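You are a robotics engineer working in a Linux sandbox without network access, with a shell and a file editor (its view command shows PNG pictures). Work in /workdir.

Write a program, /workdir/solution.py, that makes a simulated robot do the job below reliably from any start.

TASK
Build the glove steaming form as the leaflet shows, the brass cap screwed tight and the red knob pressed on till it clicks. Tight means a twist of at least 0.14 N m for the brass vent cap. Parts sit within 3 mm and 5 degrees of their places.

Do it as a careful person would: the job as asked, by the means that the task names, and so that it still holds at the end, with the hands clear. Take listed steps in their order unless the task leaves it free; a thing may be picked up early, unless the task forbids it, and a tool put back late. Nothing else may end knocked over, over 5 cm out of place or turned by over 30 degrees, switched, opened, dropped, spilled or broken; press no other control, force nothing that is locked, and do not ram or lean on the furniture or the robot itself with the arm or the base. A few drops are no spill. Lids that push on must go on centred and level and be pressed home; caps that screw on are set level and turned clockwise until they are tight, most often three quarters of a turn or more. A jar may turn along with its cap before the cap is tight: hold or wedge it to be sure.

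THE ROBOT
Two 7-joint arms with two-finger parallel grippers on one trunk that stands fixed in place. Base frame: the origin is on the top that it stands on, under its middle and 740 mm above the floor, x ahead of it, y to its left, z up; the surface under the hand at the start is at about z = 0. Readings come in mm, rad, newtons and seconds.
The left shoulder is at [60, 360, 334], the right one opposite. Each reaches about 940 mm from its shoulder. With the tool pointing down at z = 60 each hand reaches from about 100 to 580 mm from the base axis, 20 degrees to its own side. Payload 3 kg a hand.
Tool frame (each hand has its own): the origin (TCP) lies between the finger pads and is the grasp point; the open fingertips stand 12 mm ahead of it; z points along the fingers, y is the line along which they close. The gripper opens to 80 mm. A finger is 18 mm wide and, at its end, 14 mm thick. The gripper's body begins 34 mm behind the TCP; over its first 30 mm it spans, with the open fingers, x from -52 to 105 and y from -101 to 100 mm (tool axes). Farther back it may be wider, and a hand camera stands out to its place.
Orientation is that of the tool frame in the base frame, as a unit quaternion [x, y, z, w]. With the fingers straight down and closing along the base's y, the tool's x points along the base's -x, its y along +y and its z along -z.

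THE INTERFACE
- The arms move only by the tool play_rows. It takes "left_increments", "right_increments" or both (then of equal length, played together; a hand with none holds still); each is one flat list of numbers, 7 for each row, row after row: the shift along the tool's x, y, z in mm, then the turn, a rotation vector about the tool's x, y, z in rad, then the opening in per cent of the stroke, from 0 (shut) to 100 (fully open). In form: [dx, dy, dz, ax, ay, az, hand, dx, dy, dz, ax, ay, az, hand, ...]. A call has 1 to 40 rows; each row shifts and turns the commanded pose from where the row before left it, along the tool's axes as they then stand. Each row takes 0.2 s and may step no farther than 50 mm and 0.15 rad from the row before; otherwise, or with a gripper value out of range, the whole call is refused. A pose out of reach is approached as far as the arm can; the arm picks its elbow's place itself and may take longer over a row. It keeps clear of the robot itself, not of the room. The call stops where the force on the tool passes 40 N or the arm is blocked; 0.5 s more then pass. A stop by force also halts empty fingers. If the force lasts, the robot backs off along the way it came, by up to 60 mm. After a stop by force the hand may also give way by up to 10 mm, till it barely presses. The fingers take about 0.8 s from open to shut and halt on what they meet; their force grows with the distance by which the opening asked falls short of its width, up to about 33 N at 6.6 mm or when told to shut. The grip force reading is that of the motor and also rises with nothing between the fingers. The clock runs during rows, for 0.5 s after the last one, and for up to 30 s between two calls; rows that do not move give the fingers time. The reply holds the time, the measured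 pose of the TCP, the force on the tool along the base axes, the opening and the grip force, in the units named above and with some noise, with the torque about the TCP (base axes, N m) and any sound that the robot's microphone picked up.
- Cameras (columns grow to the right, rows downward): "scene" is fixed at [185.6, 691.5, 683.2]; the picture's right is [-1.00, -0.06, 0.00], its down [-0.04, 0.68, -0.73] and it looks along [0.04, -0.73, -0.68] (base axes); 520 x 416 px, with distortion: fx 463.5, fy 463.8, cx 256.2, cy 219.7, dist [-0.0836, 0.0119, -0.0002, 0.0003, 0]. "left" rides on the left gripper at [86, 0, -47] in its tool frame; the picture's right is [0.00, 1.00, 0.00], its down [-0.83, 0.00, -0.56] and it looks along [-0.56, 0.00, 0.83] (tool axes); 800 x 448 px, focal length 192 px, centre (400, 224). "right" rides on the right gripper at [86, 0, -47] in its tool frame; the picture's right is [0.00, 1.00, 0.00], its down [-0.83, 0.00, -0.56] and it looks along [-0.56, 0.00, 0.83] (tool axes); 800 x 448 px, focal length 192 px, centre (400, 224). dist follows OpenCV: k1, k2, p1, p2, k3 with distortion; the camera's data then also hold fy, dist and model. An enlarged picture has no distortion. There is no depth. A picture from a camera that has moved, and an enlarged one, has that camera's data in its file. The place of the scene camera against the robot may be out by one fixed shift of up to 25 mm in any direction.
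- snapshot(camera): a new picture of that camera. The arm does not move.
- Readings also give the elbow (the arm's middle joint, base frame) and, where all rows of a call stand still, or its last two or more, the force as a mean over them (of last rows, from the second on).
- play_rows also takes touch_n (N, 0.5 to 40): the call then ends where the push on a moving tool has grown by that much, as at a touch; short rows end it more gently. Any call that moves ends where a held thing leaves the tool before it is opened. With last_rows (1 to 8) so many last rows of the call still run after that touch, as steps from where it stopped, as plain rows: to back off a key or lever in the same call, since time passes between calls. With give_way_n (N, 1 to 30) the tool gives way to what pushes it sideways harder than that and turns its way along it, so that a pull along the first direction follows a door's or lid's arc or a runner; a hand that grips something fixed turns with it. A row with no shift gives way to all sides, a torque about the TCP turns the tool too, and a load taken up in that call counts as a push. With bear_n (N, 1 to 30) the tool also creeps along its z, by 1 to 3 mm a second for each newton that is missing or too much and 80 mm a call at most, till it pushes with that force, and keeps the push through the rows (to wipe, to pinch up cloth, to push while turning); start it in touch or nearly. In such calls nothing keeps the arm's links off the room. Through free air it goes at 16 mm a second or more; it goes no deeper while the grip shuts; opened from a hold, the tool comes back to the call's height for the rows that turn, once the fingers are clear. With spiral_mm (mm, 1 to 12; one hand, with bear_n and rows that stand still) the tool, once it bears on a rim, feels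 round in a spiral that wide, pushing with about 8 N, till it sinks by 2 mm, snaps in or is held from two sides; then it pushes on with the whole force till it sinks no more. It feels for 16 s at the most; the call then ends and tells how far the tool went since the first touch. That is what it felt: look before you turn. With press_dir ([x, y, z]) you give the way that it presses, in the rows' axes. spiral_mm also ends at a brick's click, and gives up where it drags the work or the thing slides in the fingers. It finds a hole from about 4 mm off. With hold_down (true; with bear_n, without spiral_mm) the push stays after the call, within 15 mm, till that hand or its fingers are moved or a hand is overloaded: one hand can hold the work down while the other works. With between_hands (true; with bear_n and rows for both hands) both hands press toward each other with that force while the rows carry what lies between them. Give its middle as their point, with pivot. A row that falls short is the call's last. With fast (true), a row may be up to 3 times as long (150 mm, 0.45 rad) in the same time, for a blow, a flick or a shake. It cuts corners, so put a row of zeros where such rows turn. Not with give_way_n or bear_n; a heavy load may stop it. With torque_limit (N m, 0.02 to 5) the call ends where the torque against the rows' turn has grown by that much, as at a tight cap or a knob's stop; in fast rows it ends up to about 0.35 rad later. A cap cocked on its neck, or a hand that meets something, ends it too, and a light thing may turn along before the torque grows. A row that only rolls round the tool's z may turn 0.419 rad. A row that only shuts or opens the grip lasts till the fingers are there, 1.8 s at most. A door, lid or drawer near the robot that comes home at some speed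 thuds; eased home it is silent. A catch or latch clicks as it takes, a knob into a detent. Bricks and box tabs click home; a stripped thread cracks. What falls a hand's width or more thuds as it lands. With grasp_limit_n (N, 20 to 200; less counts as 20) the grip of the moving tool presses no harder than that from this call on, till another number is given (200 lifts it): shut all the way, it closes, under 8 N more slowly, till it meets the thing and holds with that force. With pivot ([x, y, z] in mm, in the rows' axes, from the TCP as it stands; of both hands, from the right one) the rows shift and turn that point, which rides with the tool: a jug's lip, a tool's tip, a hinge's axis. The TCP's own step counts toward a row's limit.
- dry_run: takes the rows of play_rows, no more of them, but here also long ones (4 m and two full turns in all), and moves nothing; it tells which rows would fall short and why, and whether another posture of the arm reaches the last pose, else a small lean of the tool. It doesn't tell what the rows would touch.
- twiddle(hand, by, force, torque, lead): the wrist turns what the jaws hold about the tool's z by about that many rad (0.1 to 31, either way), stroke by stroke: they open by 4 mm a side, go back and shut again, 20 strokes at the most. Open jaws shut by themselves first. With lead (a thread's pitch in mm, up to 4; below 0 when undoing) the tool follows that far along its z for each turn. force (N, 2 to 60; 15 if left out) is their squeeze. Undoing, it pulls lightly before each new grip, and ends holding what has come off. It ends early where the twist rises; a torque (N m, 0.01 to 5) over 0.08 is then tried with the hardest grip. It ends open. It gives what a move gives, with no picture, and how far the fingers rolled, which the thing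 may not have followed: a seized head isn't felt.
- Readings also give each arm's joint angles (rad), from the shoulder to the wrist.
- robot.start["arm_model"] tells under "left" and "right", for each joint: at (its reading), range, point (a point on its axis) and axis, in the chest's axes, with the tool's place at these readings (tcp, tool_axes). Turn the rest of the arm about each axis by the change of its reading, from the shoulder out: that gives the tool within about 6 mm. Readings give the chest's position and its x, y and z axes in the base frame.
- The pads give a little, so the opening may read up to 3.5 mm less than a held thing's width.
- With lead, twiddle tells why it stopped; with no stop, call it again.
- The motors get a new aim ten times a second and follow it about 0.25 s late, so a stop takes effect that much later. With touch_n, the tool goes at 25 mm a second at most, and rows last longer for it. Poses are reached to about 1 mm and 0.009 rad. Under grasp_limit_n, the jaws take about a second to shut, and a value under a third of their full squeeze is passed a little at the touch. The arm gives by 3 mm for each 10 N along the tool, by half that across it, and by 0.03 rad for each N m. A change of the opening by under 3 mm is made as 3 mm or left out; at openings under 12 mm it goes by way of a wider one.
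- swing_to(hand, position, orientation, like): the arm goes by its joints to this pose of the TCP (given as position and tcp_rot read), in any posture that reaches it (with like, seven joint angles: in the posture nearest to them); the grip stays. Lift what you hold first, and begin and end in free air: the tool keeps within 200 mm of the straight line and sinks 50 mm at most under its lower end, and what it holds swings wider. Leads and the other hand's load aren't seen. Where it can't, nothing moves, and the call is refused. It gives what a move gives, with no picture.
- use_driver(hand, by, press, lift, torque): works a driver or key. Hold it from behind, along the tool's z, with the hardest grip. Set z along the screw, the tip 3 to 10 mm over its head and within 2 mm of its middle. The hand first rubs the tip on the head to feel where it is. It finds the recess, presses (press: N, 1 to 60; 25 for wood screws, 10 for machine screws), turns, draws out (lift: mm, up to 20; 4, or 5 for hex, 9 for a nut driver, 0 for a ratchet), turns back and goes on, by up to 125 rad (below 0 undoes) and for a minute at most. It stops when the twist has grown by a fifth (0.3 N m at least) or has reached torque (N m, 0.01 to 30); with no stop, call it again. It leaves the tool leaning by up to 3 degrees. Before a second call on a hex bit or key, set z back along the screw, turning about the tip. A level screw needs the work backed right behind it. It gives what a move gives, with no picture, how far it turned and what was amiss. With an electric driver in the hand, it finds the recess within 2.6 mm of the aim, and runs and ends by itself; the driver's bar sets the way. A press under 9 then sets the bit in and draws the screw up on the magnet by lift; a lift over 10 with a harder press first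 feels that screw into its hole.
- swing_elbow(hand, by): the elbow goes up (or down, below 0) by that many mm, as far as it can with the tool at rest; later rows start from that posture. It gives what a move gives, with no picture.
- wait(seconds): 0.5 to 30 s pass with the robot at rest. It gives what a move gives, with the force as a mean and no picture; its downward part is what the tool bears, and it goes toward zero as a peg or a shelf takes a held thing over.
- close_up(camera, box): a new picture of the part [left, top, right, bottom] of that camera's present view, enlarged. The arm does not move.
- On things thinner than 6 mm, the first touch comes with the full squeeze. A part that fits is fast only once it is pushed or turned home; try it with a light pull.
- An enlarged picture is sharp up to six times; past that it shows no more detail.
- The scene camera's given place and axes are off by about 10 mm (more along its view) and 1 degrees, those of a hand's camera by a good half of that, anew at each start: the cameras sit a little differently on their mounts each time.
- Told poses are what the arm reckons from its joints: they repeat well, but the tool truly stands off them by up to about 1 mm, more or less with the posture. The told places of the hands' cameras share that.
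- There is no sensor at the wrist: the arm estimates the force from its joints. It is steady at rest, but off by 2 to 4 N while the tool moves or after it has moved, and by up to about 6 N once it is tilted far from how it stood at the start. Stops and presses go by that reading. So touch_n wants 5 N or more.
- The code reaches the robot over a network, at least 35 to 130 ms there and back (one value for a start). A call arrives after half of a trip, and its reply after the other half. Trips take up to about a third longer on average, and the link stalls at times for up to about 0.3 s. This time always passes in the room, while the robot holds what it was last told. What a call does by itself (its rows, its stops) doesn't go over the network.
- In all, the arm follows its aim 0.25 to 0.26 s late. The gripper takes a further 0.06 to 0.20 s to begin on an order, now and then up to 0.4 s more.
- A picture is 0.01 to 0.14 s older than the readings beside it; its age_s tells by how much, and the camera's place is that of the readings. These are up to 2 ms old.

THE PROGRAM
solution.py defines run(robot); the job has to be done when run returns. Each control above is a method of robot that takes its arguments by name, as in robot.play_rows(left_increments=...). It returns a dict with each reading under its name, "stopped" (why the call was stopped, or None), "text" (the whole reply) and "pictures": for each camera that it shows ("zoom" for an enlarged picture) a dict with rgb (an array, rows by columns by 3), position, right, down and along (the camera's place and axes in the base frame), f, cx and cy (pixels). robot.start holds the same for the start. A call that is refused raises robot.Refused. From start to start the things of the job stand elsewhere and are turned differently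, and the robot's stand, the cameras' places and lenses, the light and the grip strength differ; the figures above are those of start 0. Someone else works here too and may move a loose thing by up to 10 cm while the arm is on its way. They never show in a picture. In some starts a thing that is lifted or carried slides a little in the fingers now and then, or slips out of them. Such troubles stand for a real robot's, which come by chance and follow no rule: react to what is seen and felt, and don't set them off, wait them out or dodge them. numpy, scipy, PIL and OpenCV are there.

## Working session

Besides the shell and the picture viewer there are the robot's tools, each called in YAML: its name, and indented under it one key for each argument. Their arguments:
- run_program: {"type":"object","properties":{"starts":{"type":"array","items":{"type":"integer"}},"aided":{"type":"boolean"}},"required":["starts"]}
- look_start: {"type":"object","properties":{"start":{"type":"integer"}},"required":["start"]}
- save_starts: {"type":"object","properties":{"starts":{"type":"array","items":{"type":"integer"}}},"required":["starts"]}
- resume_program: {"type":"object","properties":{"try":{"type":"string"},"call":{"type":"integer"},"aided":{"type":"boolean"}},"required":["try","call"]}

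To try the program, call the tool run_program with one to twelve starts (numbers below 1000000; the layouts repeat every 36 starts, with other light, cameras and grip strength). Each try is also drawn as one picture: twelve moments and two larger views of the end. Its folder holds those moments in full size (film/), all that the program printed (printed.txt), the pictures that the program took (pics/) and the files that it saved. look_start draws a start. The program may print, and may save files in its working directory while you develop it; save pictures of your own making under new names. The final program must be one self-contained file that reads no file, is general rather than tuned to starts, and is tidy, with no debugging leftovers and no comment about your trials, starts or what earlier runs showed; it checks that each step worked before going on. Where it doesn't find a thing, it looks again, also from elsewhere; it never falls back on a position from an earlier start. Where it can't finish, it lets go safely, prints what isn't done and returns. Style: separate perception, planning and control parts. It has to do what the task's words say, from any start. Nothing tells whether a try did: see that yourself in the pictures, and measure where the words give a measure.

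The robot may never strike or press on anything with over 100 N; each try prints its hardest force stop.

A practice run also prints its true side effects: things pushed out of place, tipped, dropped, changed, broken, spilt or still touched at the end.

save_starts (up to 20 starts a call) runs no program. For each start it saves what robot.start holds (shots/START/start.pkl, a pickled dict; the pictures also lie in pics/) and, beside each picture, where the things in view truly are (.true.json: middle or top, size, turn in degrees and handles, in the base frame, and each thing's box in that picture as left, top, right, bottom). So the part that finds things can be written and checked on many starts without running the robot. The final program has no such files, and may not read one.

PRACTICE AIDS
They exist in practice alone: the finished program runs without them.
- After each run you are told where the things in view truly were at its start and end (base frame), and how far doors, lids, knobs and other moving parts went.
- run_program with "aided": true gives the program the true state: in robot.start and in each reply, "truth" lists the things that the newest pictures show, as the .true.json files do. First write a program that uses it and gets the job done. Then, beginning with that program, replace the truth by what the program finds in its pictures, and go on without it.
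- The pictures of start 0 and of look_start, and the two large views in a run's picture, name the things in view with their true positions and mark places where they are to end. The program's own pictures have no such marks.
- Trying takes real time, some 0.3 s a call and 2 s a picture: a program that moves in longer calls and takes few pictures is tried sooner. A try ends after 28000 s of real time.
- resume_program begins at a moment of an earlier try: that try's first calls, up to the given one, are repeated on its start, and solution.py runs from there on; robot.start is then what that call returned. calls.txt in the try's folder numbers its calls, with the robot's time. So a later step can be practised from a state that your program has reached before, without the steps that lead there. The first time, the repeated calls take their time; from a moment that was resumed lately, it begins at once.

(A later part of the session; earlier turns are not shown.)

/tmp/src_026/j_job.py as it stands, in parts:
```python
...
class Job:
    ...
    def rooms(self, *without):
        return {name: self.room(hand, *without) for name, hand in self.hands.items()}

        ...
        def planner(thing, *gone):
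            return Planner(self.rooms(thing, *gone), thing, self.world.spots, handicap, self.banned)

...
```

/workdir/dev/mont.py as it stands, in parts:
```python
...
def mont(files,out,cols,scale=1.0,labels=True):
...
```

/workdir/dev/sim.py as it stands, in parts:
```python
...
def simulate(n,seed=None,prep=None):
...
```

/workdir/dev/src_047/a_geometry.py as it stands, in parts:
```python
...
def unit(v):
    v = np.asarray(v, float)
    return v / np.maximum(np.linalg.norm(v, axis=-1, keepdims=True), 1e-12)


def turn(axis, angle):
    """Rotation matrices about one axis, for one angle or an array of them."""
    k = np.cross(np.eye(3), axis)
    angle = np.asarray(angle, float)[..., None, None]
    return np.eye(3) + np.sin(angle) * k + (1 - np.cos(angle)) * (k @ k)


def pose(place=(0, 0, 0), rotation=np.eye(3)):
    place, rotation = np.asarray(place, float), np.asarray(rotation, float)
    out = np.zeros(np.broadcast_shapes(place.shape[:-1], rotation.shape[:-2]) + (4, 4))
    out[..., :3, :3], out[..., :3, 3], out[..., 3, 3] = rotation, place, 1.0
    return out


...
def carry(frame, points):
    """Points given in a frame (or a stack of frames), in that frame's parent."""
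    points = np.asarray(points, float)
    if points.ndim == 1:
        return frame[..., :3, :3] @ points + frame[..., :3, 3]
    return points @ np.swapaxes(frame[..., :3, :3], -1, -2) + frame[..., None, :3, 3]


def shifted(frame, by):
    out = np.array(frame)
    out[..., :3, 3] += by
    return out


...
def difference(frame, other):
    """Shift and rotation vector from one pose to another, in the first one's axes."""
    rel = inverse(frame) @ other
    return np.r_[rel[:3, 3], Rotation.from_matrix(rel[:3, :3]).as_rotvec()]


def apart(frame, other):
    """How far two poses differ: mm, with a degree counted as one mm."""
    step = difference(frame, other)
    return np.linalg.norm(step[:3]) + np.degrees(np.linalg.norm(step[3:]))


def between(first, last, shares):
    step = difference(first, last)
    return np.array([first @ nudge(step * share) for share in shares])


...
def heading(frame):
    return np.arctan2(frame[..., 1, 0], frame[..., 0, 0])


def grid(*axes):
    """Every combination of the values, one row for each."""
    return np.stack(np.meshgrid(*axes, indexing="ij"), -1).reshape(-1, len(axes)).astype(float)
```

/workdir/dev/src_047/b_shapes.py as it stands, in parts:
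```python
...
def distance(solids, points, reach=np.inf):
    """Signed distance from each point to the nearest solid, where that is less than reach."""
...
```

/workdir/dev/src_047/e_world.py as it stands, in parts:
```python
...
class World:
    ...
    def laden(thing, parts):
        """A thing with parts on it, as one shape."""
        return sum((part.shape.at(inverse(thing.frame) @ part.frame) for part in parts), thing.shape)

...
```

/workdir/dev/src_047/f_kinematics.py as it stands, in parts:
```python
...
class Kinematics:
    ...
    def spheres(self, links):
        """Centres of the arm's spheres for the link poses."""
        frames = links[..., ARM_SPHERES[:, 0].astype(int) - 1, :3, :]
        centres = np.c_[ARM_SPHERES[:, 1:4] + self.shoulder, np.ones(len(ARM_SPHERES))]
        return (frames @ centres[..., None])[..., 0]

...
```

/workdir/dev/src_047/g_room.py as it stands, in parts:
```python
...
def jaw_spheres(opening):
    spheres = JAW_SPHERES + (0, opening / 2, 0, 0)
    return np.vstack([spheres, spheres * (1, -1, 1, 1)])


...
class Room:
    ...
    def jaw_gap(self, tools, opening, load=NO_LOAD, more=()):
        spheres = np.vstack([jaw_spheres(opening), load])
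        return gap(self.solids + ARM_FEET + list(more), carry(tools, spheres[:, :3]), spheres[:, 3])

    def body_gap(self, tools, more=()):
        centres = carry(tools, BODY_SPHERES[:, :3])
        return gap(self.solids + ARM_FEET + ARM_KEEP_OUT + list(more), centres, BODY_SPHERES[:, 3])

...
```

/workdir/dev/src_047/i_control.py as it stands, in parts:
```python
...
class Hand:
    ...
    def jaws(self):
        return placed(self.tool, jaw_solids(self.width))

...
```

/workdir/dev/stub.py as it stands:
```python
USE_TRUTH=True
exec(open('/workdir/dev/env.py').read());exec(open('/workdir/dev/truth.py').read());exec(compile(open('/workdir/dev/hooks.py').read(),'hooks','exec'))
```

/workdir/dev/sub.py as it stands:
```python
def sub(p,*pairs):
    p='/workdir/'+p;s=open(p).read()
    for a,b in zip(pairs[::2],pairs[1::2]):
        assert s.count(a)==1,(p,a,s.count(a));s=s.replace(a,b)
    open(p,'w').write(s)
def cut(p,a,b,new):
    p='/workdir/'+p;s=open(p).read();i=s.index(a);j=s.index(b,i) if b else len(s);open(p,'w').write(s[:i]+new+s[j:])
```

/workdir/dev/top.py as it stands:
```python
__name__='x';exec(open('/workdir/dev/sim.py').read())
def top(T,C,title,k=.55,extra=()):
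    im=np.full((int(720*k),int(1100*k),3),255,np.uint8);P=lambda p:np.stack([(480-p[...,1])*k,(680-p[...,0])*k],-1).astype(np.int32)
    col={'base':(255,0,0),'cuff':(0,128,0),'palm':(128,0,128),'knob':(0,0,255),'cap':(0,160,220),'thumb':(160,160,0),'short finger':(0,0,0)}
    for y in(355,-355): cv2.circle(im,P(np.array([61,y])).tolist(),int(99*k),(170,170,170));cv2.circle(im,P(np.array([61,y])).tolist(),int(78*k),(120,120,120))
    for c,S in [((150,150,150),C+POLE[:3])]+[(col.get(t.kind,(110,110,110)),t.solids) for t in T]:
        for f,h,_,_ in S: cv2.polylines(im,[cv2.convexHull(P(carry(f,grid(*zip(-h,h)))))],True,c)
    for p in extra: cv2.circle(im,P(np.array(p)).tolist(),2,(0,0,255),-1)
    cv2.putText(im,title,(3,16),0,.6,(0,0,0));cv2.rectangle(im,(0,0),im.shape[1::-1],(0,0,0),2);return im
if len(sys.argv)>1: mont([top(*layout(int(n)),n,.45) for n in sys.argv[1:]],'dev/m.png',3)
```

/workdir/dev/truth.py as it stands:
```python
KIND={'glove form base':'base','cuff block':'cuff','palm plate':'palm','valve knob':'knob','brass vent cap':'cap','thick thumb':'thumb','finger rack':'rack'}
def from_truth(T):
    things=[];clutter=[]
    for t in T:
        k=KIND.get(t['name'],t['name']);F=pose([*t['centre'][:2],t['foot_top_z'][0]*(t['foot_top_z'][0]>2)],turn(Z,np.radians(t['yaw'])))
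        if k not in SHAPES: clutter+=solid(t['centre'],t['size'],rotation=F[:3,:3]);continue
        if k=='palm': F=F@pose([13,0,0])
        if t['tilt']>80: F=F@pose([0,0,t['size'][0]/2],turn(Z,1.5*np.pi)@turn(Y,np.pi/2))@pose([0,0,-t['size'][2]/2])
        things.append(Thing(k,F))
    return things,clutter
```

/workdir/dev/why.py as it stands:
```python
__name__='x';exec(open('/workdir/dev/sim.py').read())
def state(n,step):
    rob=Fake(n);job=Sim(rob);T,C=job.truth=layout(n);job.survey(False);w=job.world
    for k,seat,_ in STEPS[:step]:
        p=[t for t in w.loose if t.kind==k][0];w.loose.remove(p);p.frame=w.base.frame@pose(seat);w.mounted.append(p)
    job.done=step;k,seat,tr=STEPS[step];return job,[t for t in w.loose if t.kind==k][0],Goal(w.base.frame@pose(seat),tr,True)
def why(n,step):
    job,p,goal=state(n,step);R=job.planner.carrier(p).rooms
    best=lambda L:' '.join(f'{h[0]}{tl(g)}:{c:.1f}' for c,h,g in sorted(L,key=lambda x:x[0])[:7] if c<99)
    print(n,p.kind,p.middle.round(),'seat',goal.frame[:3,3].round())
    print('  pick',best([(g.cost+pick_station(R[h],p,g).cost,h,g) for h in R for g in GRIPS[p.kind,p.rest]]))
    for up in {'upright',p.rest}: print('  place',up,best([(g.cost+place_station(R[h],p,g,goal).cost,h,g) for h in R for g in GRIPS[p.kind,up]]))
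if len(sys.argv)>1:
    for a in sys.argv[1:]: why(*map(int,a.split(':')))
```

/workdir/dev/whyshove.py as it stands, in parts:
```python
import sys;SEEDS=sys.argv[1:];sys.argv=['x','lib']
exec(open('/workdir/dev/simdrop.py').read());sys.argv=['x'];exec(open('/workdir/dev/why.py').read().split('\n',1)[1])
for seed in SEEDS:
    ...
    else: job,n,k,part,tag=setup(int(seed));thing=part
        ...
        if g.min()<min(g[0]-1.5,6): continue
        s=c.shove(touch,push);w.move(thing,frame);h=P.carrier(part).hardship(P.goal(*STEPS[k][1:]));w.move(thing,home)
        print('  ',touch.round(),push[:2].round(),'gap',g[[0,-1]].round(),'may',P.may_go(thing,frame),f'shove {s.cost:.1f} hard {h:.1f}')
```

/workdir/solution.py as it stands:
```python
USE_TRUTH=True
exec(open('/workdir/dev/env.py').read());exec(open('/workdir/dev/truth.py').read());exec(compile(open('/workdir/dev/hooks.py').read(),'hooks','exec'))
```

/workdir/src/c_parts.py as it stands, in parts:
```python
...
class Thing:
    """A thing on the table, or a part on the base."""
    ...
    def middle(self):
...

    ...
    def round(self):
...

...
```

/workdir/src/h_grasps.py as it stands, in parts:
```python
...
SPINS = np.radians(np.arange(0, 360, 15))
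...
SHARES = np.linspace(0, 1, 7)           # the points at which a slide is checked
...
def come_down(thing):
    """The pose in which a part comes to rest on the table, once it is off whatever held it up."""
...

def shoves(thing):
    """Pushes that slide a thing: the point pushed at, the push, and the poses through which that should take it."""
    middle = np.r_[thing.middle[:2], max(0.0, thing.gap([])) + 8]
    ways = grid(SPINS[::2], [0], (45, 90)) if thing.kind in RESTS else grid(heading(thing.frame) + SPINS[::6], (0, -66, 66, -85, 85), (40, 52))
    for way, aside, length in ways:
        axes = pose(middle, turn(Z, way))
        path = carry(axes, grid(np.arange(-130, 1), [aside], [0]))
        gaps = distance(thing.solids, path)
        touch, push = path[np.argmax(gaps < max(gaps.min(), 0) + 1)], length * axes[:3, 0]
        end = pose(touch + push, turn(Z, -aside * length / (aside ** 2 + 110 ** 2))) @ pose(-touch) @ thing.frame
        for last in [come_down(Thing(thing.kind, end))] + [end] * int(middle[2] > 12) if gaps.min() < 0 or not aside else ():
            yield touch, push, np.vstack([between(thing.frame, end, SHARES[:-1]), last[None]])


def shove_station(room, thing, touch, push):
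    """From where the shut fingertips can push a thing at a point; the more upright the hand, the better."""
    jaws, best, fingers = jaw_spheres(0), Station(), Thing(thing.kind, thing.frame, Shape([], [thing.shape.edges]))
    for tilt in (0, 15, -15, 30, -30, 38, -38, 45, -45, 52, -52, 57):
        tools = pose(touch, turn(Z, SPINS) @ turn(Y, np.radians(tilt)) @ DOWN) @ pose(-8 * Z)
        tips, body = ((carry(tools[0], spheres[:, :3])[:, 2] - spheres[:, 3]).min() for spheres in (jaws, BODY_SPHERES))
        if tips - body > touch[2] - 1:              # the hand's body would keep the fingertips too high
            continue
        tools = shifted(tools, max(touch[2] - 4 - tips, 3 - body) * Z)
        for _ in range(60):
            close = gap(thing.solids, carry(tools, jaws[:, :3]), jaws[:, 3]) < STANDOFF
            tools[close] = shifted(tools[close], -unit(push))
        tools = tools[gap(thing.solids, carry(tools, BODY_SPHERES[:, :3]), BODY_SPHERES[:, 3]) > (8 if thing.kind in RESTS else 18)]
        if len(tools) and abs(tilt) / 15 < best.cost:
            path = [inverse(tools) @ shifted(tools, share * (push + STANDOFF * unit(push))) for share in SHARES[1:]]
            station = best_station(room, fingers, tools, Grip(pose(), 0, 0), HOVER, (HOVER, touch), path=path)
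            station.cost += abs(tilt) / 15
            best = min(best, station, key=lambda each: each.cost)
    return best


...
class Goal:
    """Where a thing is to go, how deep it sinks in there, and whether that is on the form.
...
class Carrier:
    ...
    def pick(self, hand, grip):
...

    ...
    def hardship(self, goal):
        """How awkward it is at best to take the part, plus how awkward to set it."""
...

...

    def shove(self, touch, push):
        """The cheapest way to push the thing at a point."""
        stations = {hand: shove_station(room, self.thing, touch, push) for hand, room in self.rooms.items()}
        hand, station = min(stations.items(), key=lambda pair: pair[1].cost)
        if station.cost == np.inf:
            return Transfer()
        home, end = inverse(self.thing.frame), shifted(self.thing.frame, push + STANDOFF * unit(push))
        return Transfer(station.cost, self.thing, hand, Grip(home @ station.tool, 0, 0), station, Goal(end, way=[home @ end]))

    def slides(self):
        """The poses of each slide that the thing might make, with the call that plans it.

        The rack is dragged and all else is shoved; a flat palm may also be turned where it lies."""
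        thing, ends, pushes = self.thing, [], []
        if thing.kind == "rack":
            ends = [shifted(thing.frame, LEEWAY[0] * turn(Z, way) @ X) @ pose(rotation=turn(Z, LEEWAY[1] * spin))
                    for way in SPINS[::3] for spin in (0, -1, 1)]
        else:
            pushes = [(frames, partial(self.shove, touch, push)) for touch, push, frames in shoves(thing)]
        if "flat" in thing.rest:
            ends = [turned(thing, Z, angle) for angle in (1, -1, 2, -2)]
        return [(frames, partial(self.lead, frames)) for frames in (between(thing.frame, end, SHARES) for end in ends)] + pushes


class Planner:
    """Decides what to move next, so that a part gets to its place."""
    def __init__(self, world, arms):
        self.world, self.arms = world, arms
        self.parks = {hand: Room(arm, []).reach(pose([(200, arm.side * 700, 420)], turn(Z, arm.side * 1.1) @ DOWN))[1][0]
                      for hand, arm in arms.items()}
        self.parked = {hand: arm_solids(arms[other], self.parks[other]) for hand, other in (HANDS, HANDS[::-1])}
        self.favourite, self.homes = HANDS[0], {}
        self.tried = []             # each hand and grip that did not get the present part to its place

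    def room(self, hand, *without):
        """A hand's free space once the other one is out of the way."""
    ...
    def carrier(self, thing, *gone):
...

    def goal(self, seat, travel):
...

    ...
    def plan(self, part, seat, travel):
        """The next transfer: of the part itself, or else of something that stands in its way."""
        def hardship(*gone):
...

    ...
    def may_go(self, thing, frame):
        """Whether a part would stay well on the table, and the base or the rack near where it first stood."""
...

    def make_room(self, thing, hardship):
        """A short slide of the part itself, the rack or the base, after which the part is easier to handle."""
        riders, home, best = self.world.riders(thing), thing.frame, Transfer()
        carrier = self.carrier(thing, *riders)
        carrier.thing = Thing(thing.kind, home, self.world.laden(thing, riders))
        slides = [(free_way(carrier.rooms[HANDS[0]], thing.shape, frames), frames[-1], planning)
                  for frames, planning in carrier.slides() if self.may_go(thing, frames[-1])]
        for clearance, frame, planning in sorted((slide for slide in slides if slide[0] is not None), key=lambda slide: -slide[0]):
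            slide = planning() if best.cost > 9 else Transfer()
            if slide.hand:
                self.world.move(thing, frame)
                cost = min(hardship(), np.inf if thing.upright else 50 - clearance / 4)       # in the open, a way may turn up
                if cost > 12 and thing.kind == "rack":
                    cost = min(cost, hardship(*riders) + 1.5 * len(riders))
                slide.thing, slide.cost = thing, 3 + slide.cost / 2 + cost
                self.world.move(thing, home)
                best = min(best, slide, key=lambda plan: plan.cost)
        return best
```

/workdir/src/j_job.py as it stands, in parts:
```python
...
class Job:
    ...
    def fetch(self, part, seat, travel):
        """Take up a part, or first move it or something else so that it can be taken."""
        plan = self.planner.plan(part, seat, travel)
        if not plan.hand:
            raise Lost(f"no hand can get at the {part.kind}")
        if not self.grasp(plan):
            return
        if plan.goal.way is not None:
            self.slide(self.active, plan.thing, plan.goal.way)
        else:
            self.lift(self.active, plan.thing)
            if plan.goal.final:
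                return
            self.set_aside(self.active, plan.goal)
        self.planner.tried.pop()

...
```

```bash
cd /workdir; export OMP_NUM_THREADS=1 OPENBLAS_NUM_THREADS=1; cat > /tmp/ws.py <<'E'
import sys;sys.argv=['x'];exec(open('/workdir/dev/why.py').read())
exec(open('/workdir/dev/top.py').read().split('\n',1)[1])
job,part,_=state(17,3);P=job.planner;w=job.world;thing=w.base
mont([top(w.loose+[w.base]+w.mounted,w.clutter,'17',1.0,[(194,-276),(163,-274),(181,-281),(14,-210)])],'/workdir/dev/m.png',1)
riders=w.riders(thing);c=P.carrier(thing,*riders);th=Thing(thing.kind,thing.frame,w.laden(thing,riders));jaws=jaw_spheres(0)
for touch,push in (((194,-276,8),(-38,14,0)),((163,-274,8),(18,49,0)),((181,-281,8),(18,49,0))):
  touch,push=np.array(touch,float),np.array(push,float)
  for tilt in (0,15,30,45,-15,-30):
    tools = pose(touch, turn(Z, SPINS) @ turn(Y, np.radians(tilt)) @ DOWN) @ pose(-8 * Z)
    tips, body = ((carry(tools[0], spheres[:, :3])[:, 2] - spheres[:, 3]).min() for spheres in (jaws, BODY_SPHERES))
    tools = shifted(tools, max(touch[2] - 4 - tips, 3 - body) * Z)
    for _ in range(60):
        close = gap(th.solids, carry(tools, jaws[:, :3]), jaws[:, 3]) < STANDOFF
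        tools[close] = shifted(tools[close], -unit(push))
    own=gap(th.solids, carry(tools, BODY_SPHERES[:, :3]), BODY_SPHERES[:, 3]);R=c.rooms['left']
    b=R.body_gap(tools);e=R.body_gap(shifted(tools,push));k=np.argmax(np.minimum(np.minimum(b,e)+10,own))
    print(touch,tilt,'own',own[k].round(),'body',b[k].round(),'end',e[k].round(),'spin',k*15,'jaw',R.jaw_gap(tools,0)[k].round())
E
python /tmp/ws.py
```

```text
[ 194. -276.    8.] 0 own 16.0 body -1.0 end -26.0 spin 210 jaw 4.0
[ 194. -276.    8.] 15 own -1.0 body -12.0 end -18.0 spin 90 jaw 4.0
[ 194. -276.    8.] 30 own 7.0 body 3.0 end -9.0 spin 0 jaw 4.0
[ 194. -276.    8.] 45 own -1.0 body -11.0 end 13.0 spin 60 jaw 4.0
[ 194. -276.    8.] -15 own 6.0 body 11.0 end 7.0 spin 210 jaw 4.0
[ 194. -276.    8.] -30 own 11.0 body -3.0 end 11.0 spin 225 jaw 4.0
[ 163. -274.    8.] 0 own 6.0 body -44.0 end -24.0 spin 75 jaw 4.0
[ 163. -274.    8.] 15 own 22.0 body -39.0 end -17.0 spin 345 jaw 4.0
[ 163. -274.    8.] 30 own 15.0 body -35.0 end -6.0 spin 345 jaw 4.0
[ 163. -274.    8.] 45 own 8.0 body -22.0 end -5.0 spin 345 jaw 4.0
[ 163. -274.    8.] -15 own -20.0 body -24.0 end 13.0 spin 210 jaw 4.0
[ 163. -274.    8.] -30 own 15.0 body -11.0 end 10.0 spin 180 jaw 4.0
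[ 181. -281.    8.] 0 own 7.0 body -37.0 end -8.0 spin 75 jaw 4.0
[ 181. -281.    8.] 15 own -12.0 body -23.0 end 2.0 spin 75 jaw 4.0
[ 181. -281.    8.] 30 own 29.0 body -22.0 end -9.0 spin 330 jaw 4.0
[ 181. -281.    8.] 45 own 31.0 body -10.0 end -11.0 spin 330 jaw 4.0
[ 181. -281.    8.] -15 own 5.0 body -13.0 end 14.0 spin 195 jaw 4.0
[ 181. -281.    8.] -30 own 23.0 body -1.0 end -3.0 spin 165 jaw 4.0
```

View /workdir/dev/m.png

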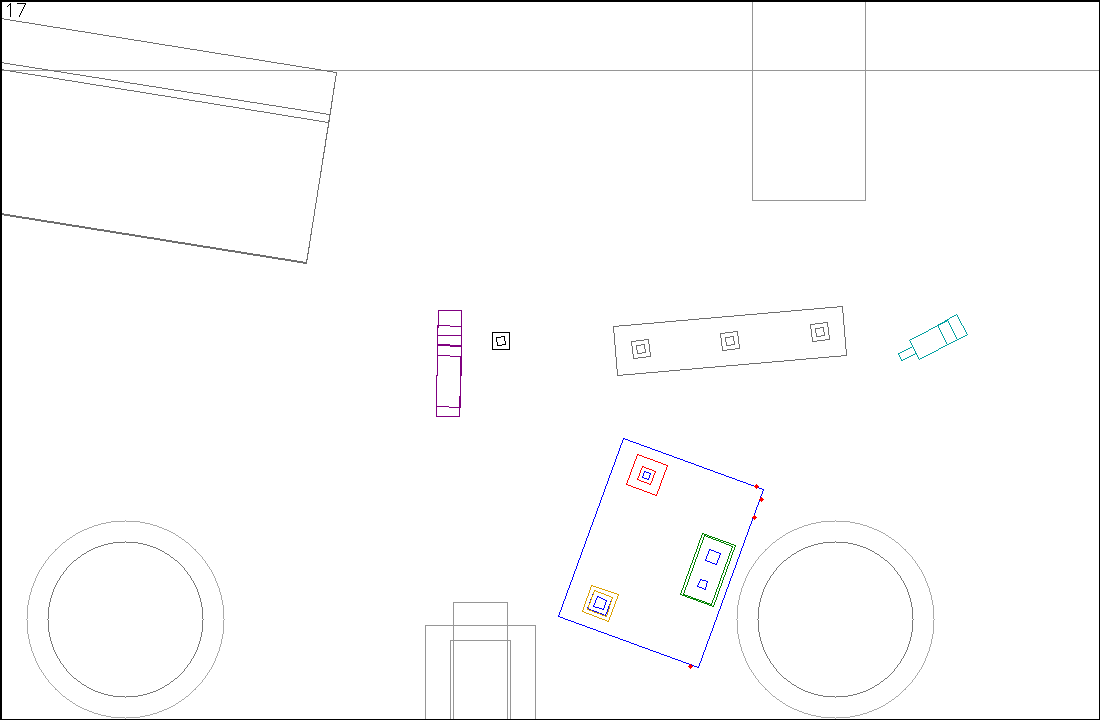

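```bash
cd /workdir; export OMP_NUM_THREADS=1 OPENBLAS_NUM_THREADS=1; python - <<'E'
import sys;sys.path.insert(0,'dev')
from sub import *
cut('src/h_grasps.py','def shoves','def shove_station','''def shoves(thing):
    """Pushes that slide a thing: the point pushed at, the push, and the poses through which that should take it.

    The base is pushed at its plate, or at what stands on the stem or the stud."""
    low = max(0.0, thing.gap([])) + 8
    if thing.kind in RESTS:
        ways = grid(SPINS[::2], [0], [low], (45, 90))
    else:
        ways = grid(heading(thing.frame) + SPINS[::6], (0, -40, 40, -68, 68), (low, 38), (40, 52))
    for way, aside, height, length in ways:
        axes = pose((*thing.middle[:2], height), turn(Z, way))
        path = carry(axes, grid(np.arange(-130, 1), [aside], [0]) + 60 * X * (height > low))
        gaps = distance(thing.solids, path)
        touch, push = path[np.argmax(gaps < max(gaps.min(), 0) + 1)], length * axes[:3, 0]
        end = pose(touch + push, turn(Z, -aside * length / (aside ** 2 + 110 ** 2))) @ pose(-touch) @ thing.frame
        for last in [come_down(Thing(thing.kind, end))] + [end] * int(low > 12) if gaps.min() < 0 or thing.kind in RESTS else ():
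            yield touch, push, np.vstack([between(thing.frame, end, SHARES[:-1]), last[None]])


''')
E
python dev/whyshove.py 17:3; grep -n "def laden" -A8 src/e_world.py;  grep -n "def riders" -A8 src/e_world.py; grep -n "def move" -A10 src/e_world.py
```

```text
17:3
   [ 216. -213.    8.] [-38.  14.] gap [7. 7.] may True shove inf hard inf
   [ 216. -213.    8.] [-49.  18.] gap [7. 7.] may False shove inf hard inf
   [ 203. -251.    8.] [-38.  14.] gap [ 7. 16.] may True shove inf hard 7.6
   [ 203. -251.    8.] [-49.  18.] gap [7. 7.] may False shove inf hard 6.5
   [ 142. -229.   38.] [-38.  14.] gap [7. 8.] may True shove 2.1 hard 9.5
   [ 142. -229.   38.] [-49.  18.] gap [7. 6.] may True shove 2.1 hard 6.6
   [ 193. -277.    8.] [-38.  14.] gap [ 7. 19.] may True shove inf hard 7.5
   [ 193. -277.    8.] [-49.  18.] gap [ 7. 16.] may True shove inf hard 8.0
   [  38. -149.    8.] [ 38. -14.] gap [7. 7.] may True shove inf hard inf
   [  38. -149.    8.] [ 49. -18.] gap [7. 7.] may False shove inf hard 4.0
   [  24. -186.    8.] [ 38. -14.] gap [ 7. 11.] may True shove 7.8 hard 3.8
   [  24. -186.    8.] [ 49. -18.] gap [ 7. 10.] may False shove inf hard 3.6
   [  14. -212.    8.] [ 38. -14.] gap [ 7. 13.] may True shove inf hard 3.7
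   [  14. -212.    8.] [ 49. -18.] gap [ 7. 11.] may True shove inf hard 3.6
   [ 101. -251.    8.] [14. 38.] gap [ 7. 34.] may True shove inf hard inf
   [ 101. -251.    8.] [18. 49.] gap [ 7. 32.] may False shove inf hard 5.5
   [ 104. -245.   38.] [14. 38.] gap [ 7. 34.] may True shove inf hard inf
   [ 104. -245.   38.] [18. 49.] gap [ 7. 32.] may False shove inf hard 5.5
   [ 139. -265.    8.] [14. 38.] gap [ 7. 24.] may True shove inf hard inf
   [ 139. -265.    8.] [18. 49.] gap [ 7. 18.] may False shove inf hard 3.7
   [  64. -238.    8.] [14. 38.] gap [ 7. 43.] may True shove inf hard inf
   [  64. -238.    8.] [18. 49.] gap [ 7. 37.] may False shove inf hard inf
   [ 165. -275.    8.] [14. 38.] gap [ 7. 26.] may True shove inf hard inf
   [ 165. -275.    8.] [18. 49.] gap [ 7. 20.] may True shove inf hard 3.7
   [ 199. -182.   38.] [14. 38.] gap [ 7. 30.] may True shove 0.9 hard 3.7
   [ 199. -182.   38.] [18. 49.] gap [ 7. 36.] may True shove 1.0 hard 3.7
   [  37. -228.    8.] [14. 38.] gap [ 7. 38.] may True shove inf hard inf
   [  37. -228.    8.] [18. 49.] gap [ 7. 36.] may True shove inf hard inf
   [  72. -133.   38.] [14. 38.] gap [ 7. 37.] may True shove 0.4 hard inf
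   [  72. -133.   38.] [18. 49.] gap [ 7. 39.] may True shove 0.5 hard 7.2
240:    def laden(thing, parts):
241-        """A thing with parts on it, as one shape."""
242-        return sum((part.shape.at(inverse(thing.frame) @ part.frame) for part in parts), thing.shape)
243-
244-    def form(self, count=None):
245-        """The base with its parts, or with the first so many of them."""
246-        return self.laden(self.base, self.mounted[:count]) if self.base else SHAPES["base"]
247-
248-    def move(self, thing, frame):
232:    def riders(self, thing):
233-        """The parts that sit on the base, or stand in the rack."""
234-        if thing is self.base:
235-            return self.mounted
236-        return [part for part in self.loose if part.kind in DIGITS and distance(thing.solids, part.frame[None, :3, 3] + Z)[0] < 0
237-                and thing.kind == "rack"]
238-
239-    @staticmethod
240-    def laden(thing, parts):
248:    def move(self, thing, frame):
249-        """Note a thing's new pose; it takes its riders along."""
250-        for part in self.riders(thing):
251-            part.frame = frame @ inverse(thing.frame) @ part.frame
252-        thing.frame = frame
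253-
254-    def doubt(self, thing):
255-        """Note that a thing is not, or not quite, what and where it seemed to be."""
256-        self.fallen.add(thing.kind)
257-        self.doubted.append(Thing(thing.kind, thing.frame))
258-
```

```bash
cd /workdir; export OMP_NUM_THREADS=1 OPENBLAS_NUM_THREADS=1; python - <<'E'
import sys;sys.path.insert(0,'dev')
from sub import *
sub('src/h_grasps.py'," + 60 * X * (height > low))",")","The base is pushed at its plate, or at what stands on the stem or the stud.","The base is pushed at its plate, or at what stands on that.",
"""    def shove(self, touch, push):
        \"\"\"The cheapest way to push the thing at a point.\"\"\"""","""    def shove(self, touch, push, frame):
        \"\"\"The cheapest way to push the thing at a point, toward a pose.\"\"\"""",
"station, Goal(end, way=[home @ end]))","station, Goal(frame, way=[home @ end]))",
"partial(self.shove, touch, push))","partial(self.shove, touch, push, frames[-1]))",
"""        self.tried = []             # each hand and grip that did not get the present part to its place
""","""        self.tried = []             # each hand and grip that did not get the present part to its place
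        self.slid = []              # the poses that things were to slide to; none is aimed at twice
""",
"""                  for frames, planning in carrier.slides() if self.may_go(thing, frames[-1])]
""","""                  for frames, planning in carrier.slides()
                  if self.may_go(thing, frames[-1]) and all(apart(frames[-1], before) > 3 for before in self.slid)]
""")
sub('src/j_job.py',"""        if plan.goal.way is not None:
""","""        if plan.goal.way is not None:
            self.planner.slid.append(plan.goal.frame)
""")
sub('dev/whyshove.py',"c.shove(touch,push)","c.shove(touch,push,frame)")
E
grep -n "def apart" -A5 src/a_geometry.py; (python dev/sim.py 17 > /tmp/a0.txt 2>&1 & python dev/sim.py 15 > /tmp/a1.txt 2>&1; wait); cat /tmp/a0.txt /tmp/a1.txt; cp dev/stub.py solution.py; cat dev/log.sh
```

```text
66:def apart(frame, other):
67-    """How far two poses differ: mm, with a degree counted as one mm."""
68-    step = difference(frame, other)
69-    return np.linalg.norm(step[:3]) + np.degrees(np.linalg.norm(step[3:]))
70-
71-
17 ok 126s cuf>l45:3 bas>l-30:11 palr60:10 bas>l45:10 thur-60:6 medr75:7 lonr90:7 
15 ok 285s lon>r75:5 rac>r45:13 capl50*:9 knor53:7 thu>l75:4 
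#!/bin/bash
# short view of a run's log: only poor or large fits, and the steps
python - "$@" <<'PY'
import sys,re
for d in sys.argv[1:]:
    out=[]
    for l in open(f'/workdir/runs/{d}/log.txt'):
        l=l.rstrip();m=re.search(r'#(\d+) (\w*) (.*) s([\d.]+) n(\d+)',l)
        if m:
            v=[abs(float(x)) for x in m[3].split()]
            if float(m[4])<.62 or max(v)>2.2: out.append(l.strip())
            elif l.startswith('tw'): out.append(l.split('#')[0].strip())
        elif re.search(r'  REF |  OFF |calibrate True|grasp True|see_seated \w.* -?[01]\.|lower proud -?0\.',l): continue
        else: out.append(re.sub(r't=(\d+)\.\.(\d+) cpu [\d.]+ ',r'@\2 ',l.strip()).replace('final True','').replace('plan == ','\n  ').replace(' finger',''))
    print('##',d,' | '.join(out)[:3500])
PY
```

```bash
cd /workdir; export OMP_NUM_THREADS=1 OPENBLAS_NUM_THREADS=1; cat > /tmp/s17.py <<'E'
import sys;sys.argv=['x','-v'];__name__='x';exec(open('/workdir/dev/sim.py').read())
_mr=Planner.make_room
def mr(s,thing,hardship):
    def h(*a):
        r=hardship(*a);print('   hard',thing.kind,difference(s.homes.get(thing.kind,thing.frame),thing.frame).round(2),round(r,1),file=sys.stderr);return r
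    r=_mr(s,thing,h);print('make_room',thing.kind,r.cost,r.pick and r.pick.tool[:3,3],file=sys.stderr);return r
Planner.make_room=mr
simulate(17)
E
python /tmp/s17.py 2>&1 | cut -c1-300
```

```text
   hard palm [0. 0. 0. 0. 0. 0.] inf
   hard palm [0. 0. 0. 0. 0. 0.] inf
   hard palm [0. 0. 0. 0. 0. 0.] inf
   hard palm [0. 0. 0. 0. 0. 0.] inf
   hard palm [0. 0. 0. 0. 0. 0.] inf
   hard palm [0. 0. 0. 0. 0. 0.] inf
   hard palm [0. 0. 0. 0. 0. 0.] inf
   hard palm [0. 0. 0. 0. 0. 0.] inf
   hard palm [0. 0. 0. 0. 0. 0.] inf
   hard palm [0. 0. 0. 0. 0. 0.] inf
make_room palm inf None
   hard base [-34.69 -10.8    0.     0.     0.     0.12] 3.8
   hard base [35.13 -3.34  0.    0.    0.   -0.12] 9.5
   hard base [45.59 -4.23  0.    0.    0.   -0.15] 6.6
make_room base 10.699379341300506 [ 161.89 -233.     47.15]
   hard thumb [0. 0. 0. 0. 0. 0.] inf
   hard thumb [0. 0. 0. 0. 0. 0.] inf
   hard thumb [0. 0. 0. 0. 0. 0.] inf
   hard thumb [0. 0. 0. 0. 0. 0.] inf
   hard thumb [0. 0. 0. 0. 0. 0.] inf
   hard thumb [0. 0. 0. 0. 0. 0.] inf
   hard thumb [0. 0. 0. 0. 0. 0.] inf
   hard thumb [0. 0. 0. 0. 0. 0.] inf
   hard thumb [0. 0. 0. 0. 0. 0.] inf
   hard thumb [0. 0. 0. 0. 0. 0.] inf
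   hard thumb [0. 0. 0. 0. 0. 0.] inf
   hard thumb [0. 0. 0. 0. 0. 0.] inf
   hard thumb [0. 0. 0. 0. 0. 0.] inf
   hard thumb [0. 0. 0. 0. 0. 0.] inf
   hard thumb [0. 0. 0. 0. 0. 0.] inf
   hard thumb [0. 0. 0. 0. 0. 0.] inf
   hard thumb [0. 0. 0. 0. 0. 0.] inf
   hard thumb [0. 0. 0. 0. 0. 0.] inf
   hard thumb [0. 0. 0. 0. 0. 0.] inf
   hard thumb [0. 0. 0. 0. 0. 0.] inf
   hard thumb [0. 0. 0. 0. 0. 0.] inf
   hard thumb [0. 0. 0. 0. 0. 0.] inf
make_room thumb 37.00777221812329 [ 357.21 -434.31   16.86]
   hard base [ 20.41 -18.63   0.     0.    -0.     0.21] 4.0
   hard base [ 28.28 -14.65   0.     0.    -0.     0.16] 4.2
   hard base [ 11.15 -14.06   0.     0.    -0.     0.15] 4.4
   hard base [ 21.31 -10.91   0.     0.    -0.     0.12] 4.5
make_room base 9.767877657522778 [ -56.96 -188.47   16.84]
17 ok 120s capl0:2 knol0:0 cuf>l45:3 cufl60:5 bas>l-30:11 palr60:10 bas>l45:10 thur-60:6 shol-30:3 medr75:7 medl-52:3 lonr90:7 
```

```bash
cd /workdir; export OMP_NUM_THREADS=1 OPENBLAS_NUM_THREADS=1; sed -i 's/grid(np.arange(-130, 1), \[aside\], \[0\])/grid(np.arange(-130, 50), [aside], [0])/' src/h_grasps.py; python /tmp/s17.py 2>&1 | grep -v "hard [pt]" | cut -c1-300; python - <<'E'
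import pickle,glob
for f in sorted(glob.glob('/workdir/runs/047_start161/world*.pkl'))[:1]: print(f)
E
cat dev/whyreal.py
```

```text
make_room palm inf None
   hard base [  6.97 -38.31   0.     0.     0.    -0.21] 7.2
   hard base [  5.11 -29.33   0.     0.     0.    -0.16] inf
   hard base [ -6.55 -38.26   0.     0.     0.     0.21] 3.7
make_room base 7.153347523066332 [ 194.32 -194.86   46.  ]
17 ok 52s capl0:2 knol0:0 cuf>l45:3 cufl60:5 bas>l0:7 pall60:5 thur60:5 shol-15:2 medl30:3 medl30:2 lonl45:4 
/workdir/runs/047_start161/world1.pkl
# planner on a detected world: python dev/whyreal.py RUN SURVEY STEP
import sys;ARG=sys.argv[1:];__name__='x';sys.argv=['x']
exec(open('/workdir/dev/sim.py').read())
def real(run,n,step):
    o=pickle.load(open(f'/workdir/runs/{run}/world{n}.pkl','rb'));job=Sim(Fake(int(run.split('start')[1])%36));w=job.world
    w.loose=[Thing(*t) for t in o['loose']];w.base=Thing('base',o['base']);w.clutter=o['clutter'];w.spots=o['spots']
    for i,(k,seat,_) in enumerate(STEPS[:step]):
        if i>=o['mounted']: w.loose.remove([t for t in w.loose if t.kind==k][0])
        w.mounted.append(Thing(k,w.base.frame@pose(seat)))
    job.done=step;job.lost=False;job.surveys=1;return job,[t for t in w.loose if t.kind==STEPS[step][0]][0]
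if ARG:
    job,part=real(ARG[0],int(ARG[1]),int(ARG[2]));P=job.planner;w=job.world
    _mr=Planner.make_room
    def mr(s,thing,hardship):
        def h(*a): r=hardship(*a);print('    ',thing.kind,thing.frame[:2,3].round(),round(float(np.degrees(heading(thing.frame)))),'hard',round(r,1));return r
        r=_mr(s,thing,h);print('make_room',thing.kind,r.cost);return r
    Planner.make_room=mr;r=_plan(P,part,*STEPS[job.done][1:]);print(r.cost,r.thing and r.thing.kind,r.hand)
```

```bash
cd /workdir
cp dev/stub.py solution.py; rm -rf dev/src_048; cp -r src dev/src_048
```

```text
(no output)
```

run_program:
  starts: [197,233,181,162,163,164]

```text
start 197: the program ran to its end; ended at 795 s after 502 calls; force stops 0; side effects: none; picture: runs/048_start197/film.png
truly, at the start (base frame, mm): glove form base middle [127.0, -181.0, 49.0], turned 160.0 degrees; cuff block middle [142.0, -13.0, 23.0], turned 98.0 degrees; palm plate middle [317.0, 31.0, 41.0], turned 179.0 degrees; medium finger middle [348.0, -340.0, 46.0], turned -85.0 degrees; long finger middle [331.0, -161.0, 53.0], turned -85.0 degrees; medium finger middle [339.0, -250.0, 46.0], turned -85.0 degrees; short finger middle [339.0, -21.0, 31.0], turned 2.0 degrees; thick thumb middle [339.0, -451.0, 11.0], turned 28.0 degrees; valve knob middle [391.0, -87.0, 9.0], turned -37.0 degrees; brass vent cap middle [444.0, -280.0, 8.0], turned -5.0 degrees; banded glove pair middle [582.0, -485.0, 30.0], turned -91.0 degrees; banded glove pair middle [590.0, -329.0, 30.0], turned -86.0 degrees; banded glove pair middle [577.0, -478.0, 10.0], turned -97.0 degrees; banded glove pair middle [591.0, -330.0, 10.0], turned -84.0 degrees; finger rack middle [339.0, -250.0, 11.0], turned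 -85.0 degrees
truly, at the end (base frame, mm): glove form base middle [144.0, -156.0, 49.0], turned 175.0 degrees; cuff block middle [139.0, -205.0, 47.0], turned 173.0 degrees; palm plate middle [152.0, -206.0, 110.0], turned 174.0 degrees; medium finger middle [170.0, -208.0, 175.0], turned -126.0 degrees; long finger middle [150.0, -206.0, 182.0], turned -65.0 degrees; medium finger middle [130.0, -204.0, 175.0], turned -66.0 degrees; short finger middle [110.0, -202.0, 166.0], turned 117.0 degrees; thick thumb middle [194.0, -210.0, 128.0], turned -82.0 degrees; brass vent cap middle [80.0, -109.0, 38.0], turned -41.0 degrees
The form is built.

start 233: the program ran to its end; ended at 1039 s after 647 calls; force stops 0; side effects: none; picture: runs/048_start233/film.png
truly, at the start (base frame, mm): glove form base middle [127.0, -181.0, 49.0], turned 160.0 degrees; cuff block middle [142.0, -13.0, 23.0], turned 98.0 degrees; palm plate middle [317.0, 31.0, 41.0], turned 179.0 degrees; medium finger middle [348.0, -340.0, 46.0], turned -85.0 degrees; long finger middle [331.0, -161.0, 53.0], turned -85.0 degrees; medium finger middle [339.0, -250.0, 46.0], turned -85.0 degrees; thick thumb middle [339.0, -451.0, 11.0], turned 28.0 degrees; valve knob middle [391.0, -87.0, 9.0], turned -37.0 degrees; brass vent cap middle [444.0, -280.0, 8.0], turned -5.0 degrees; banded glove pair middle [582.0, -485.0, 30.0], turned -91.0 degrees; banded glove pair middle [590.0, -329.0, 30.0], turned -86.0 degrees; banded glove pair middle [577.0, -478.0, 10.0], turned -97.0 degrees; banded glove pair middle [591.0, -330.0, 10.0], turned -84.0 degrees; finger rack middle [339.0, -250.0, 11.0], turned -85.0 degrees; leaflet middle [545.0, 366.0, 133.0], turned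 -99.0 degrees
truly, at the end (base frame, mm): glove form base middle [143.0, -156.0, 49.0], turned 175.0 degrees; cuff block middle [138.0, -205.0, 47.0], turned 174.0 degrees; palm plate middle [150.0, -207.0, 110.0], turned 175.0 degrees; medium finger middle [168.0, -209.0, 175.0], turned -126.0 degrees; long finger middle [148.0, -207.0, 182.0], turned -65.0 degrees; medium finger middle [128.0, -204.0, 175.0], turned -66.0 degrees; short finger middle [108.0, -203.0, 166.0], turned 153.0 degrees; thick thumb middle [191.0, -211.0, 128.0], turned -76.0 degrees; valve knob middle [214.0, -122.0, 41.0], turned -58.0 degrees; brass vent cap middle [79.0, -110.0, 38.0], turned -102.0 degrees
the knob did not come between the fingers. / the left arm was stopped: stopped (left hand): the held thin / the left hand was stopped: stopped in row 4 (left hand): the / the left hand was stopped: stopped in row 4 (left hand): the / The form is built.

start 181: the program ran to its end; ended at 790 s after 520 calls; force stops 0; side effects: none; picture: runs/048_start181/film.png
truly, at the start (base frame, mm): glove form base middle [203.0, 101.0, 49.0], turned 179.0 degrees; cuff block middle [242.0, 379.0, 23.0], turned 70.0 degrees; palm plate middle [186.0, 259.0, 41.0], turned 153.0 degrees; medium finger middle [410.0, -333.0, 46.0], turned -93.0 degrees; long finger middle [419.0, -153.0, 53.0], turned -93.0 degrees; medium finger middle [415.0, -243.0, 46.0], turned -93.0 degrees; short finger middle [329.0, 58.0, 31.0], turned 28.0 degrees; thick thumb middle [322.0, -58.0, 11.0], turned -55.0 degrees; valve knob middle [427.0, 58.0, 9.0], turned 149.0 degrees; brass vent cap middle [309.0, -195.0, 8.0], turned -11.0 degrees; banded glove pair middle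 [590.0, -279.0, 30.0], turned -86.0 degrees; banded glove pair middle [582.0, -436.0, 30.0], turned -91.0 degrees; banded glove pair middle [591.0, -281.0, 10.0], turned -84.0 degrees; banded glove pair middle [577.0, -429.0, 10.0], turned -97.0 degrees; leaflet middle [455.0, 410.0, 133.0], turned -98.0 degrees; finger rack middle [415.0, -243.0, 11.0], turned -93.0 degrees
truly, at the end (base frame, mm): glove form base middle [203.0, 101.0, 49.0], turned 179.0 degrees; cuff block middle [202.0, 51.0, 47.0], turned 179.0 degrees; palm plate middle [214.0, 51.0, 110.0], turned 179.0 degrees; medium finger middle [192.0, 51.0, 175.0], turned -136.0 degrees; long finger middle [212.0, 51.0, 182.0], turned -76.0 degrees; medium finger middle [232.0, 51.0, 175.0], turned -104.0 degrees; short finger middle [171.0, 52.0, 166.0], turned 13.0 degrees; thick thumb middle [256.0, 50.0, 128.0], turned -106.0 degrees; valve knob middle [271.0, 139.0, 41.0], turned 178.0 degrees; brass vent cap middle [135.0, 142.0, 38.0], turned 2.0 degrees
the left hand was stopped: stopped in row 5 (left hand): the / the right hand was stopped: stopped in row 4 (right hand): t / The form is built.

start 162: the program ran to its end; ended at 691 s after 467 calls; force stops 0; side effects: none; picture: runs/048_start162/film.png
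truly, at the start (base frame, mm): glove form base middle [231.0, -55.0, 49.0], turned -52.0 degrees; cuff block middle [391.0, 128.0, 23.0], turned -136.0 degrees; palm plate middle [300.0, 192.0, 41.0], turned 117.0 degrees; medium finger middle [350.0, -410.0, 46.0], turned -90.0 degrees; long finger middle [350.0, -230.0, 53.0], turned -90.0 degrees; medium finger middle [350.0, -320.0, 46.0], turned -90.0 degrees; short finger middle [470.0, -176.0, 31.0], turned 170.0 degrees; thick thumb middle [274.0, -225.0, 11.0], turned -176.0 degrees; valve knob middle [398.0, -132.0, 9.0], turned -108.0 degrees; brass vent cap middle [420.0, -424.0, 8.0], turned 98.0 degrees; leaflet middle [580.0, 252.0, 133.0], turned -92.0 degrees; banded glove pair middle [590.0, -379.0, 30.0], turned -86.0 degrees; banded glove pair middle [591.0, -380.0, 10.0], turned -84.0 degrees; finger rack middle [350.0, -320.0, 11.0], turned -90.0 degrees; banded glove pair middle [582.0, -535.0, 30.0], turned -91.0 degrees; banded glove pair middle [577.0, -528.0, 10.0], turned -97.0 degrees
truly, at the end (base frame, mm): glove form base middle [231.0, -55.0, 49.0], turned -52.0 degrees; cuff block middle [270.0, -24.0, 47.0], turned -52.0 degrees; palm plate middle [262.0, -14.0, 110.0], turned -52.0 degrees; medium finger middle [252.0, 0.0, 175.0], turned 143.0 degrees; long finger middle [264.0, -16.0, 182.0], turned -54.0 degrees; medium finger middle [276.0, -32.0, 175.0], turned 85.0 degrees; short finger middle [288.0, -47.0, 166.0], turned 162.0 degrees; thick thumb middle [236.0, 18.0, 128.0], turned 36.0 degrees; valve knob middle [157.0, -26.0, 41.0], turned -175.0 degrees; brass vent cap middle [241.0, -133.0, 38.0], turned -29.0 degrees
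The form is built.

start 163: the program ran to its end; ended at 743 s after 499 calls; force stops 0; side effects: none; picture: runs/048_start163/film.png
truly, at the start (base frame, mm): glove form base middle [255.0, 61.0, 49.0], turned -1.0 degrees; cuff block middle [223.0, 334.0, 23.0], turned 170.0 degrees; palm plate middle [314.0, 214.0, 41.0], turned 39.0 degrees; medium finger middle [383.0, -249.0, 46.0], turned -87.0 degrees; long finger middle [372.0, -69.0, 53.0], turned -87.0 degrees; medium finger middle [377.0, -159.0, 46.0], turned -87.0 degrees; short finger middle [175.0, -141.0, 31.0], turned 89.0 degrees; thick thumb middle [528.0, -66.0, 11.0], turned -148.0 degrees; valve knob middle [472.0, 29.0, 9.0], turned -142.0 degrees; brass vent cap middle [261.0, -261.0, 8.0], turned -165.0 degrees; leaflet middle [600.0, 433.0, 133.0], turned -94.0 degrees; banded glove pair middle [590.0, -229.0, 30.0], turned -86.0 degrees; banded glove pair middle [591.0, -230.0, 10.0], turned -84.0 degrees; finger rack middle [377.0, -159.0, 11.0], turned -87.0 degrees; banded glove pair middle [582.0, -385.0, 30.0], turned -91.0 degrees; banded glove pair middle [577.0, -378.0, 10.0], turned -97.0 degrees
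truly, at the end (base frame, mm): glove form base middle [255.0, 62.0, 49.0], turned -1.0 degrees; cuff block middle [255.0, 112.0, 47.0], turned -1.0 degrees; palm plate middle [243.0, 112.0, 110.0], turned -1.0 degrees; medium finger middle [225.0, 112.0, 175.0], turned 90.0 degrees; long finger middle [245.0, 112.0, 182.0], turned -91.0 degrees; medium finger middle [265.0, 111.0, 175.0], turned 122.0 degrees; short finger middle [285.0, 111.0, 166.0], turned 88.0 degrees; thick thumb middle [201.0, 112.0, 128.0], turned 156.0 degrees; valve knob middle [186.0, 22.0, 41.0], turned -98.0 degrees; brass vent cap middle [322.0, 21.0, 38.0], turned -135.0 degrees
the thumb is not where it was. / The form is built.

start 164: the program ran to its end; ended at 622 s after 420 calls; force stops 0; side effects: none; picture: runs/048_start164/film.png
truly, at the start (base frame, mm): glove form base middle [255.0, 39.0, 49.0], turned 118.0 degrees; cuff block middle [211.0, 276.0, 23.0], turned -148.0 degrees; palm plate middle [367.0, 275.0, 41.0], turned 75.0 degrees; medium finger middle [435.0, -314.0, 46.0], turned -65.0 degrees; long finger middle [359.0, -151.0, 53.0], turned -65.0 degrees; medium finger middle [397.0, -233.0, 46.0], turned -65.0 degrees; short finger middle [225.0, -123.0, 31.0], turned 94.0 degrees; thick thumb middle [330.0, -434.0, 11.0], turned -131.0 degrees; valve knob middle [290.0, -213.0, 9.0], turned -86.0 degrees; brass vent cap middle [216.0, -191.0, 8.0], turned -158.0 degrees; leaflet middle [550.0, 364.0, 133.0], turned -97.0 degrees; banded glove pair middle [590.0, -329.0, 30.0], turned -86.0 degrees; banded glove pair middle [591.0, -330.0, 10.0], turned -84.0 degrees; banded glove pair middle [582.0, -485.0, 30.0], turned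 -91.0 degrees; banded glove pair middle [577.0, -478.0, 10.0], turned -97.0 degrees; finger rack middle [397.0, -233.0, 11.0], turned -65.0 degrees
truly, at the end (base frame, mm): glove form base middle [255.0, 39.0, 49.0], turned 118.0 degrees; cuff block middle [210.0, 16.0, 47.0], turned 118.0 degrees; palm plate middle [217.0, 5.0, 110.0], turned 118.0 degrees; medium finger middle [225.0, -11.0, 175.0], turned 28.0 degrees; long finger middle [216.0, 6.0, 182.0], turned -17.0 degrees; medium finger middle [206.0, 24.0, 175.0], turned -120.0 degrees; short finger middle [197.0, 42.0, 166.0], turned 107.0 degrees; thick thumb middle [237.0, -31.0, 128.0], turned -137.0 degrees; valve knob middle [322.0, -2.0, 41.0], turned -43.0 degrees; brass vent cap middle [258.0, 118.0, 38.0], turned -8.0 degrees
The form is built.
```

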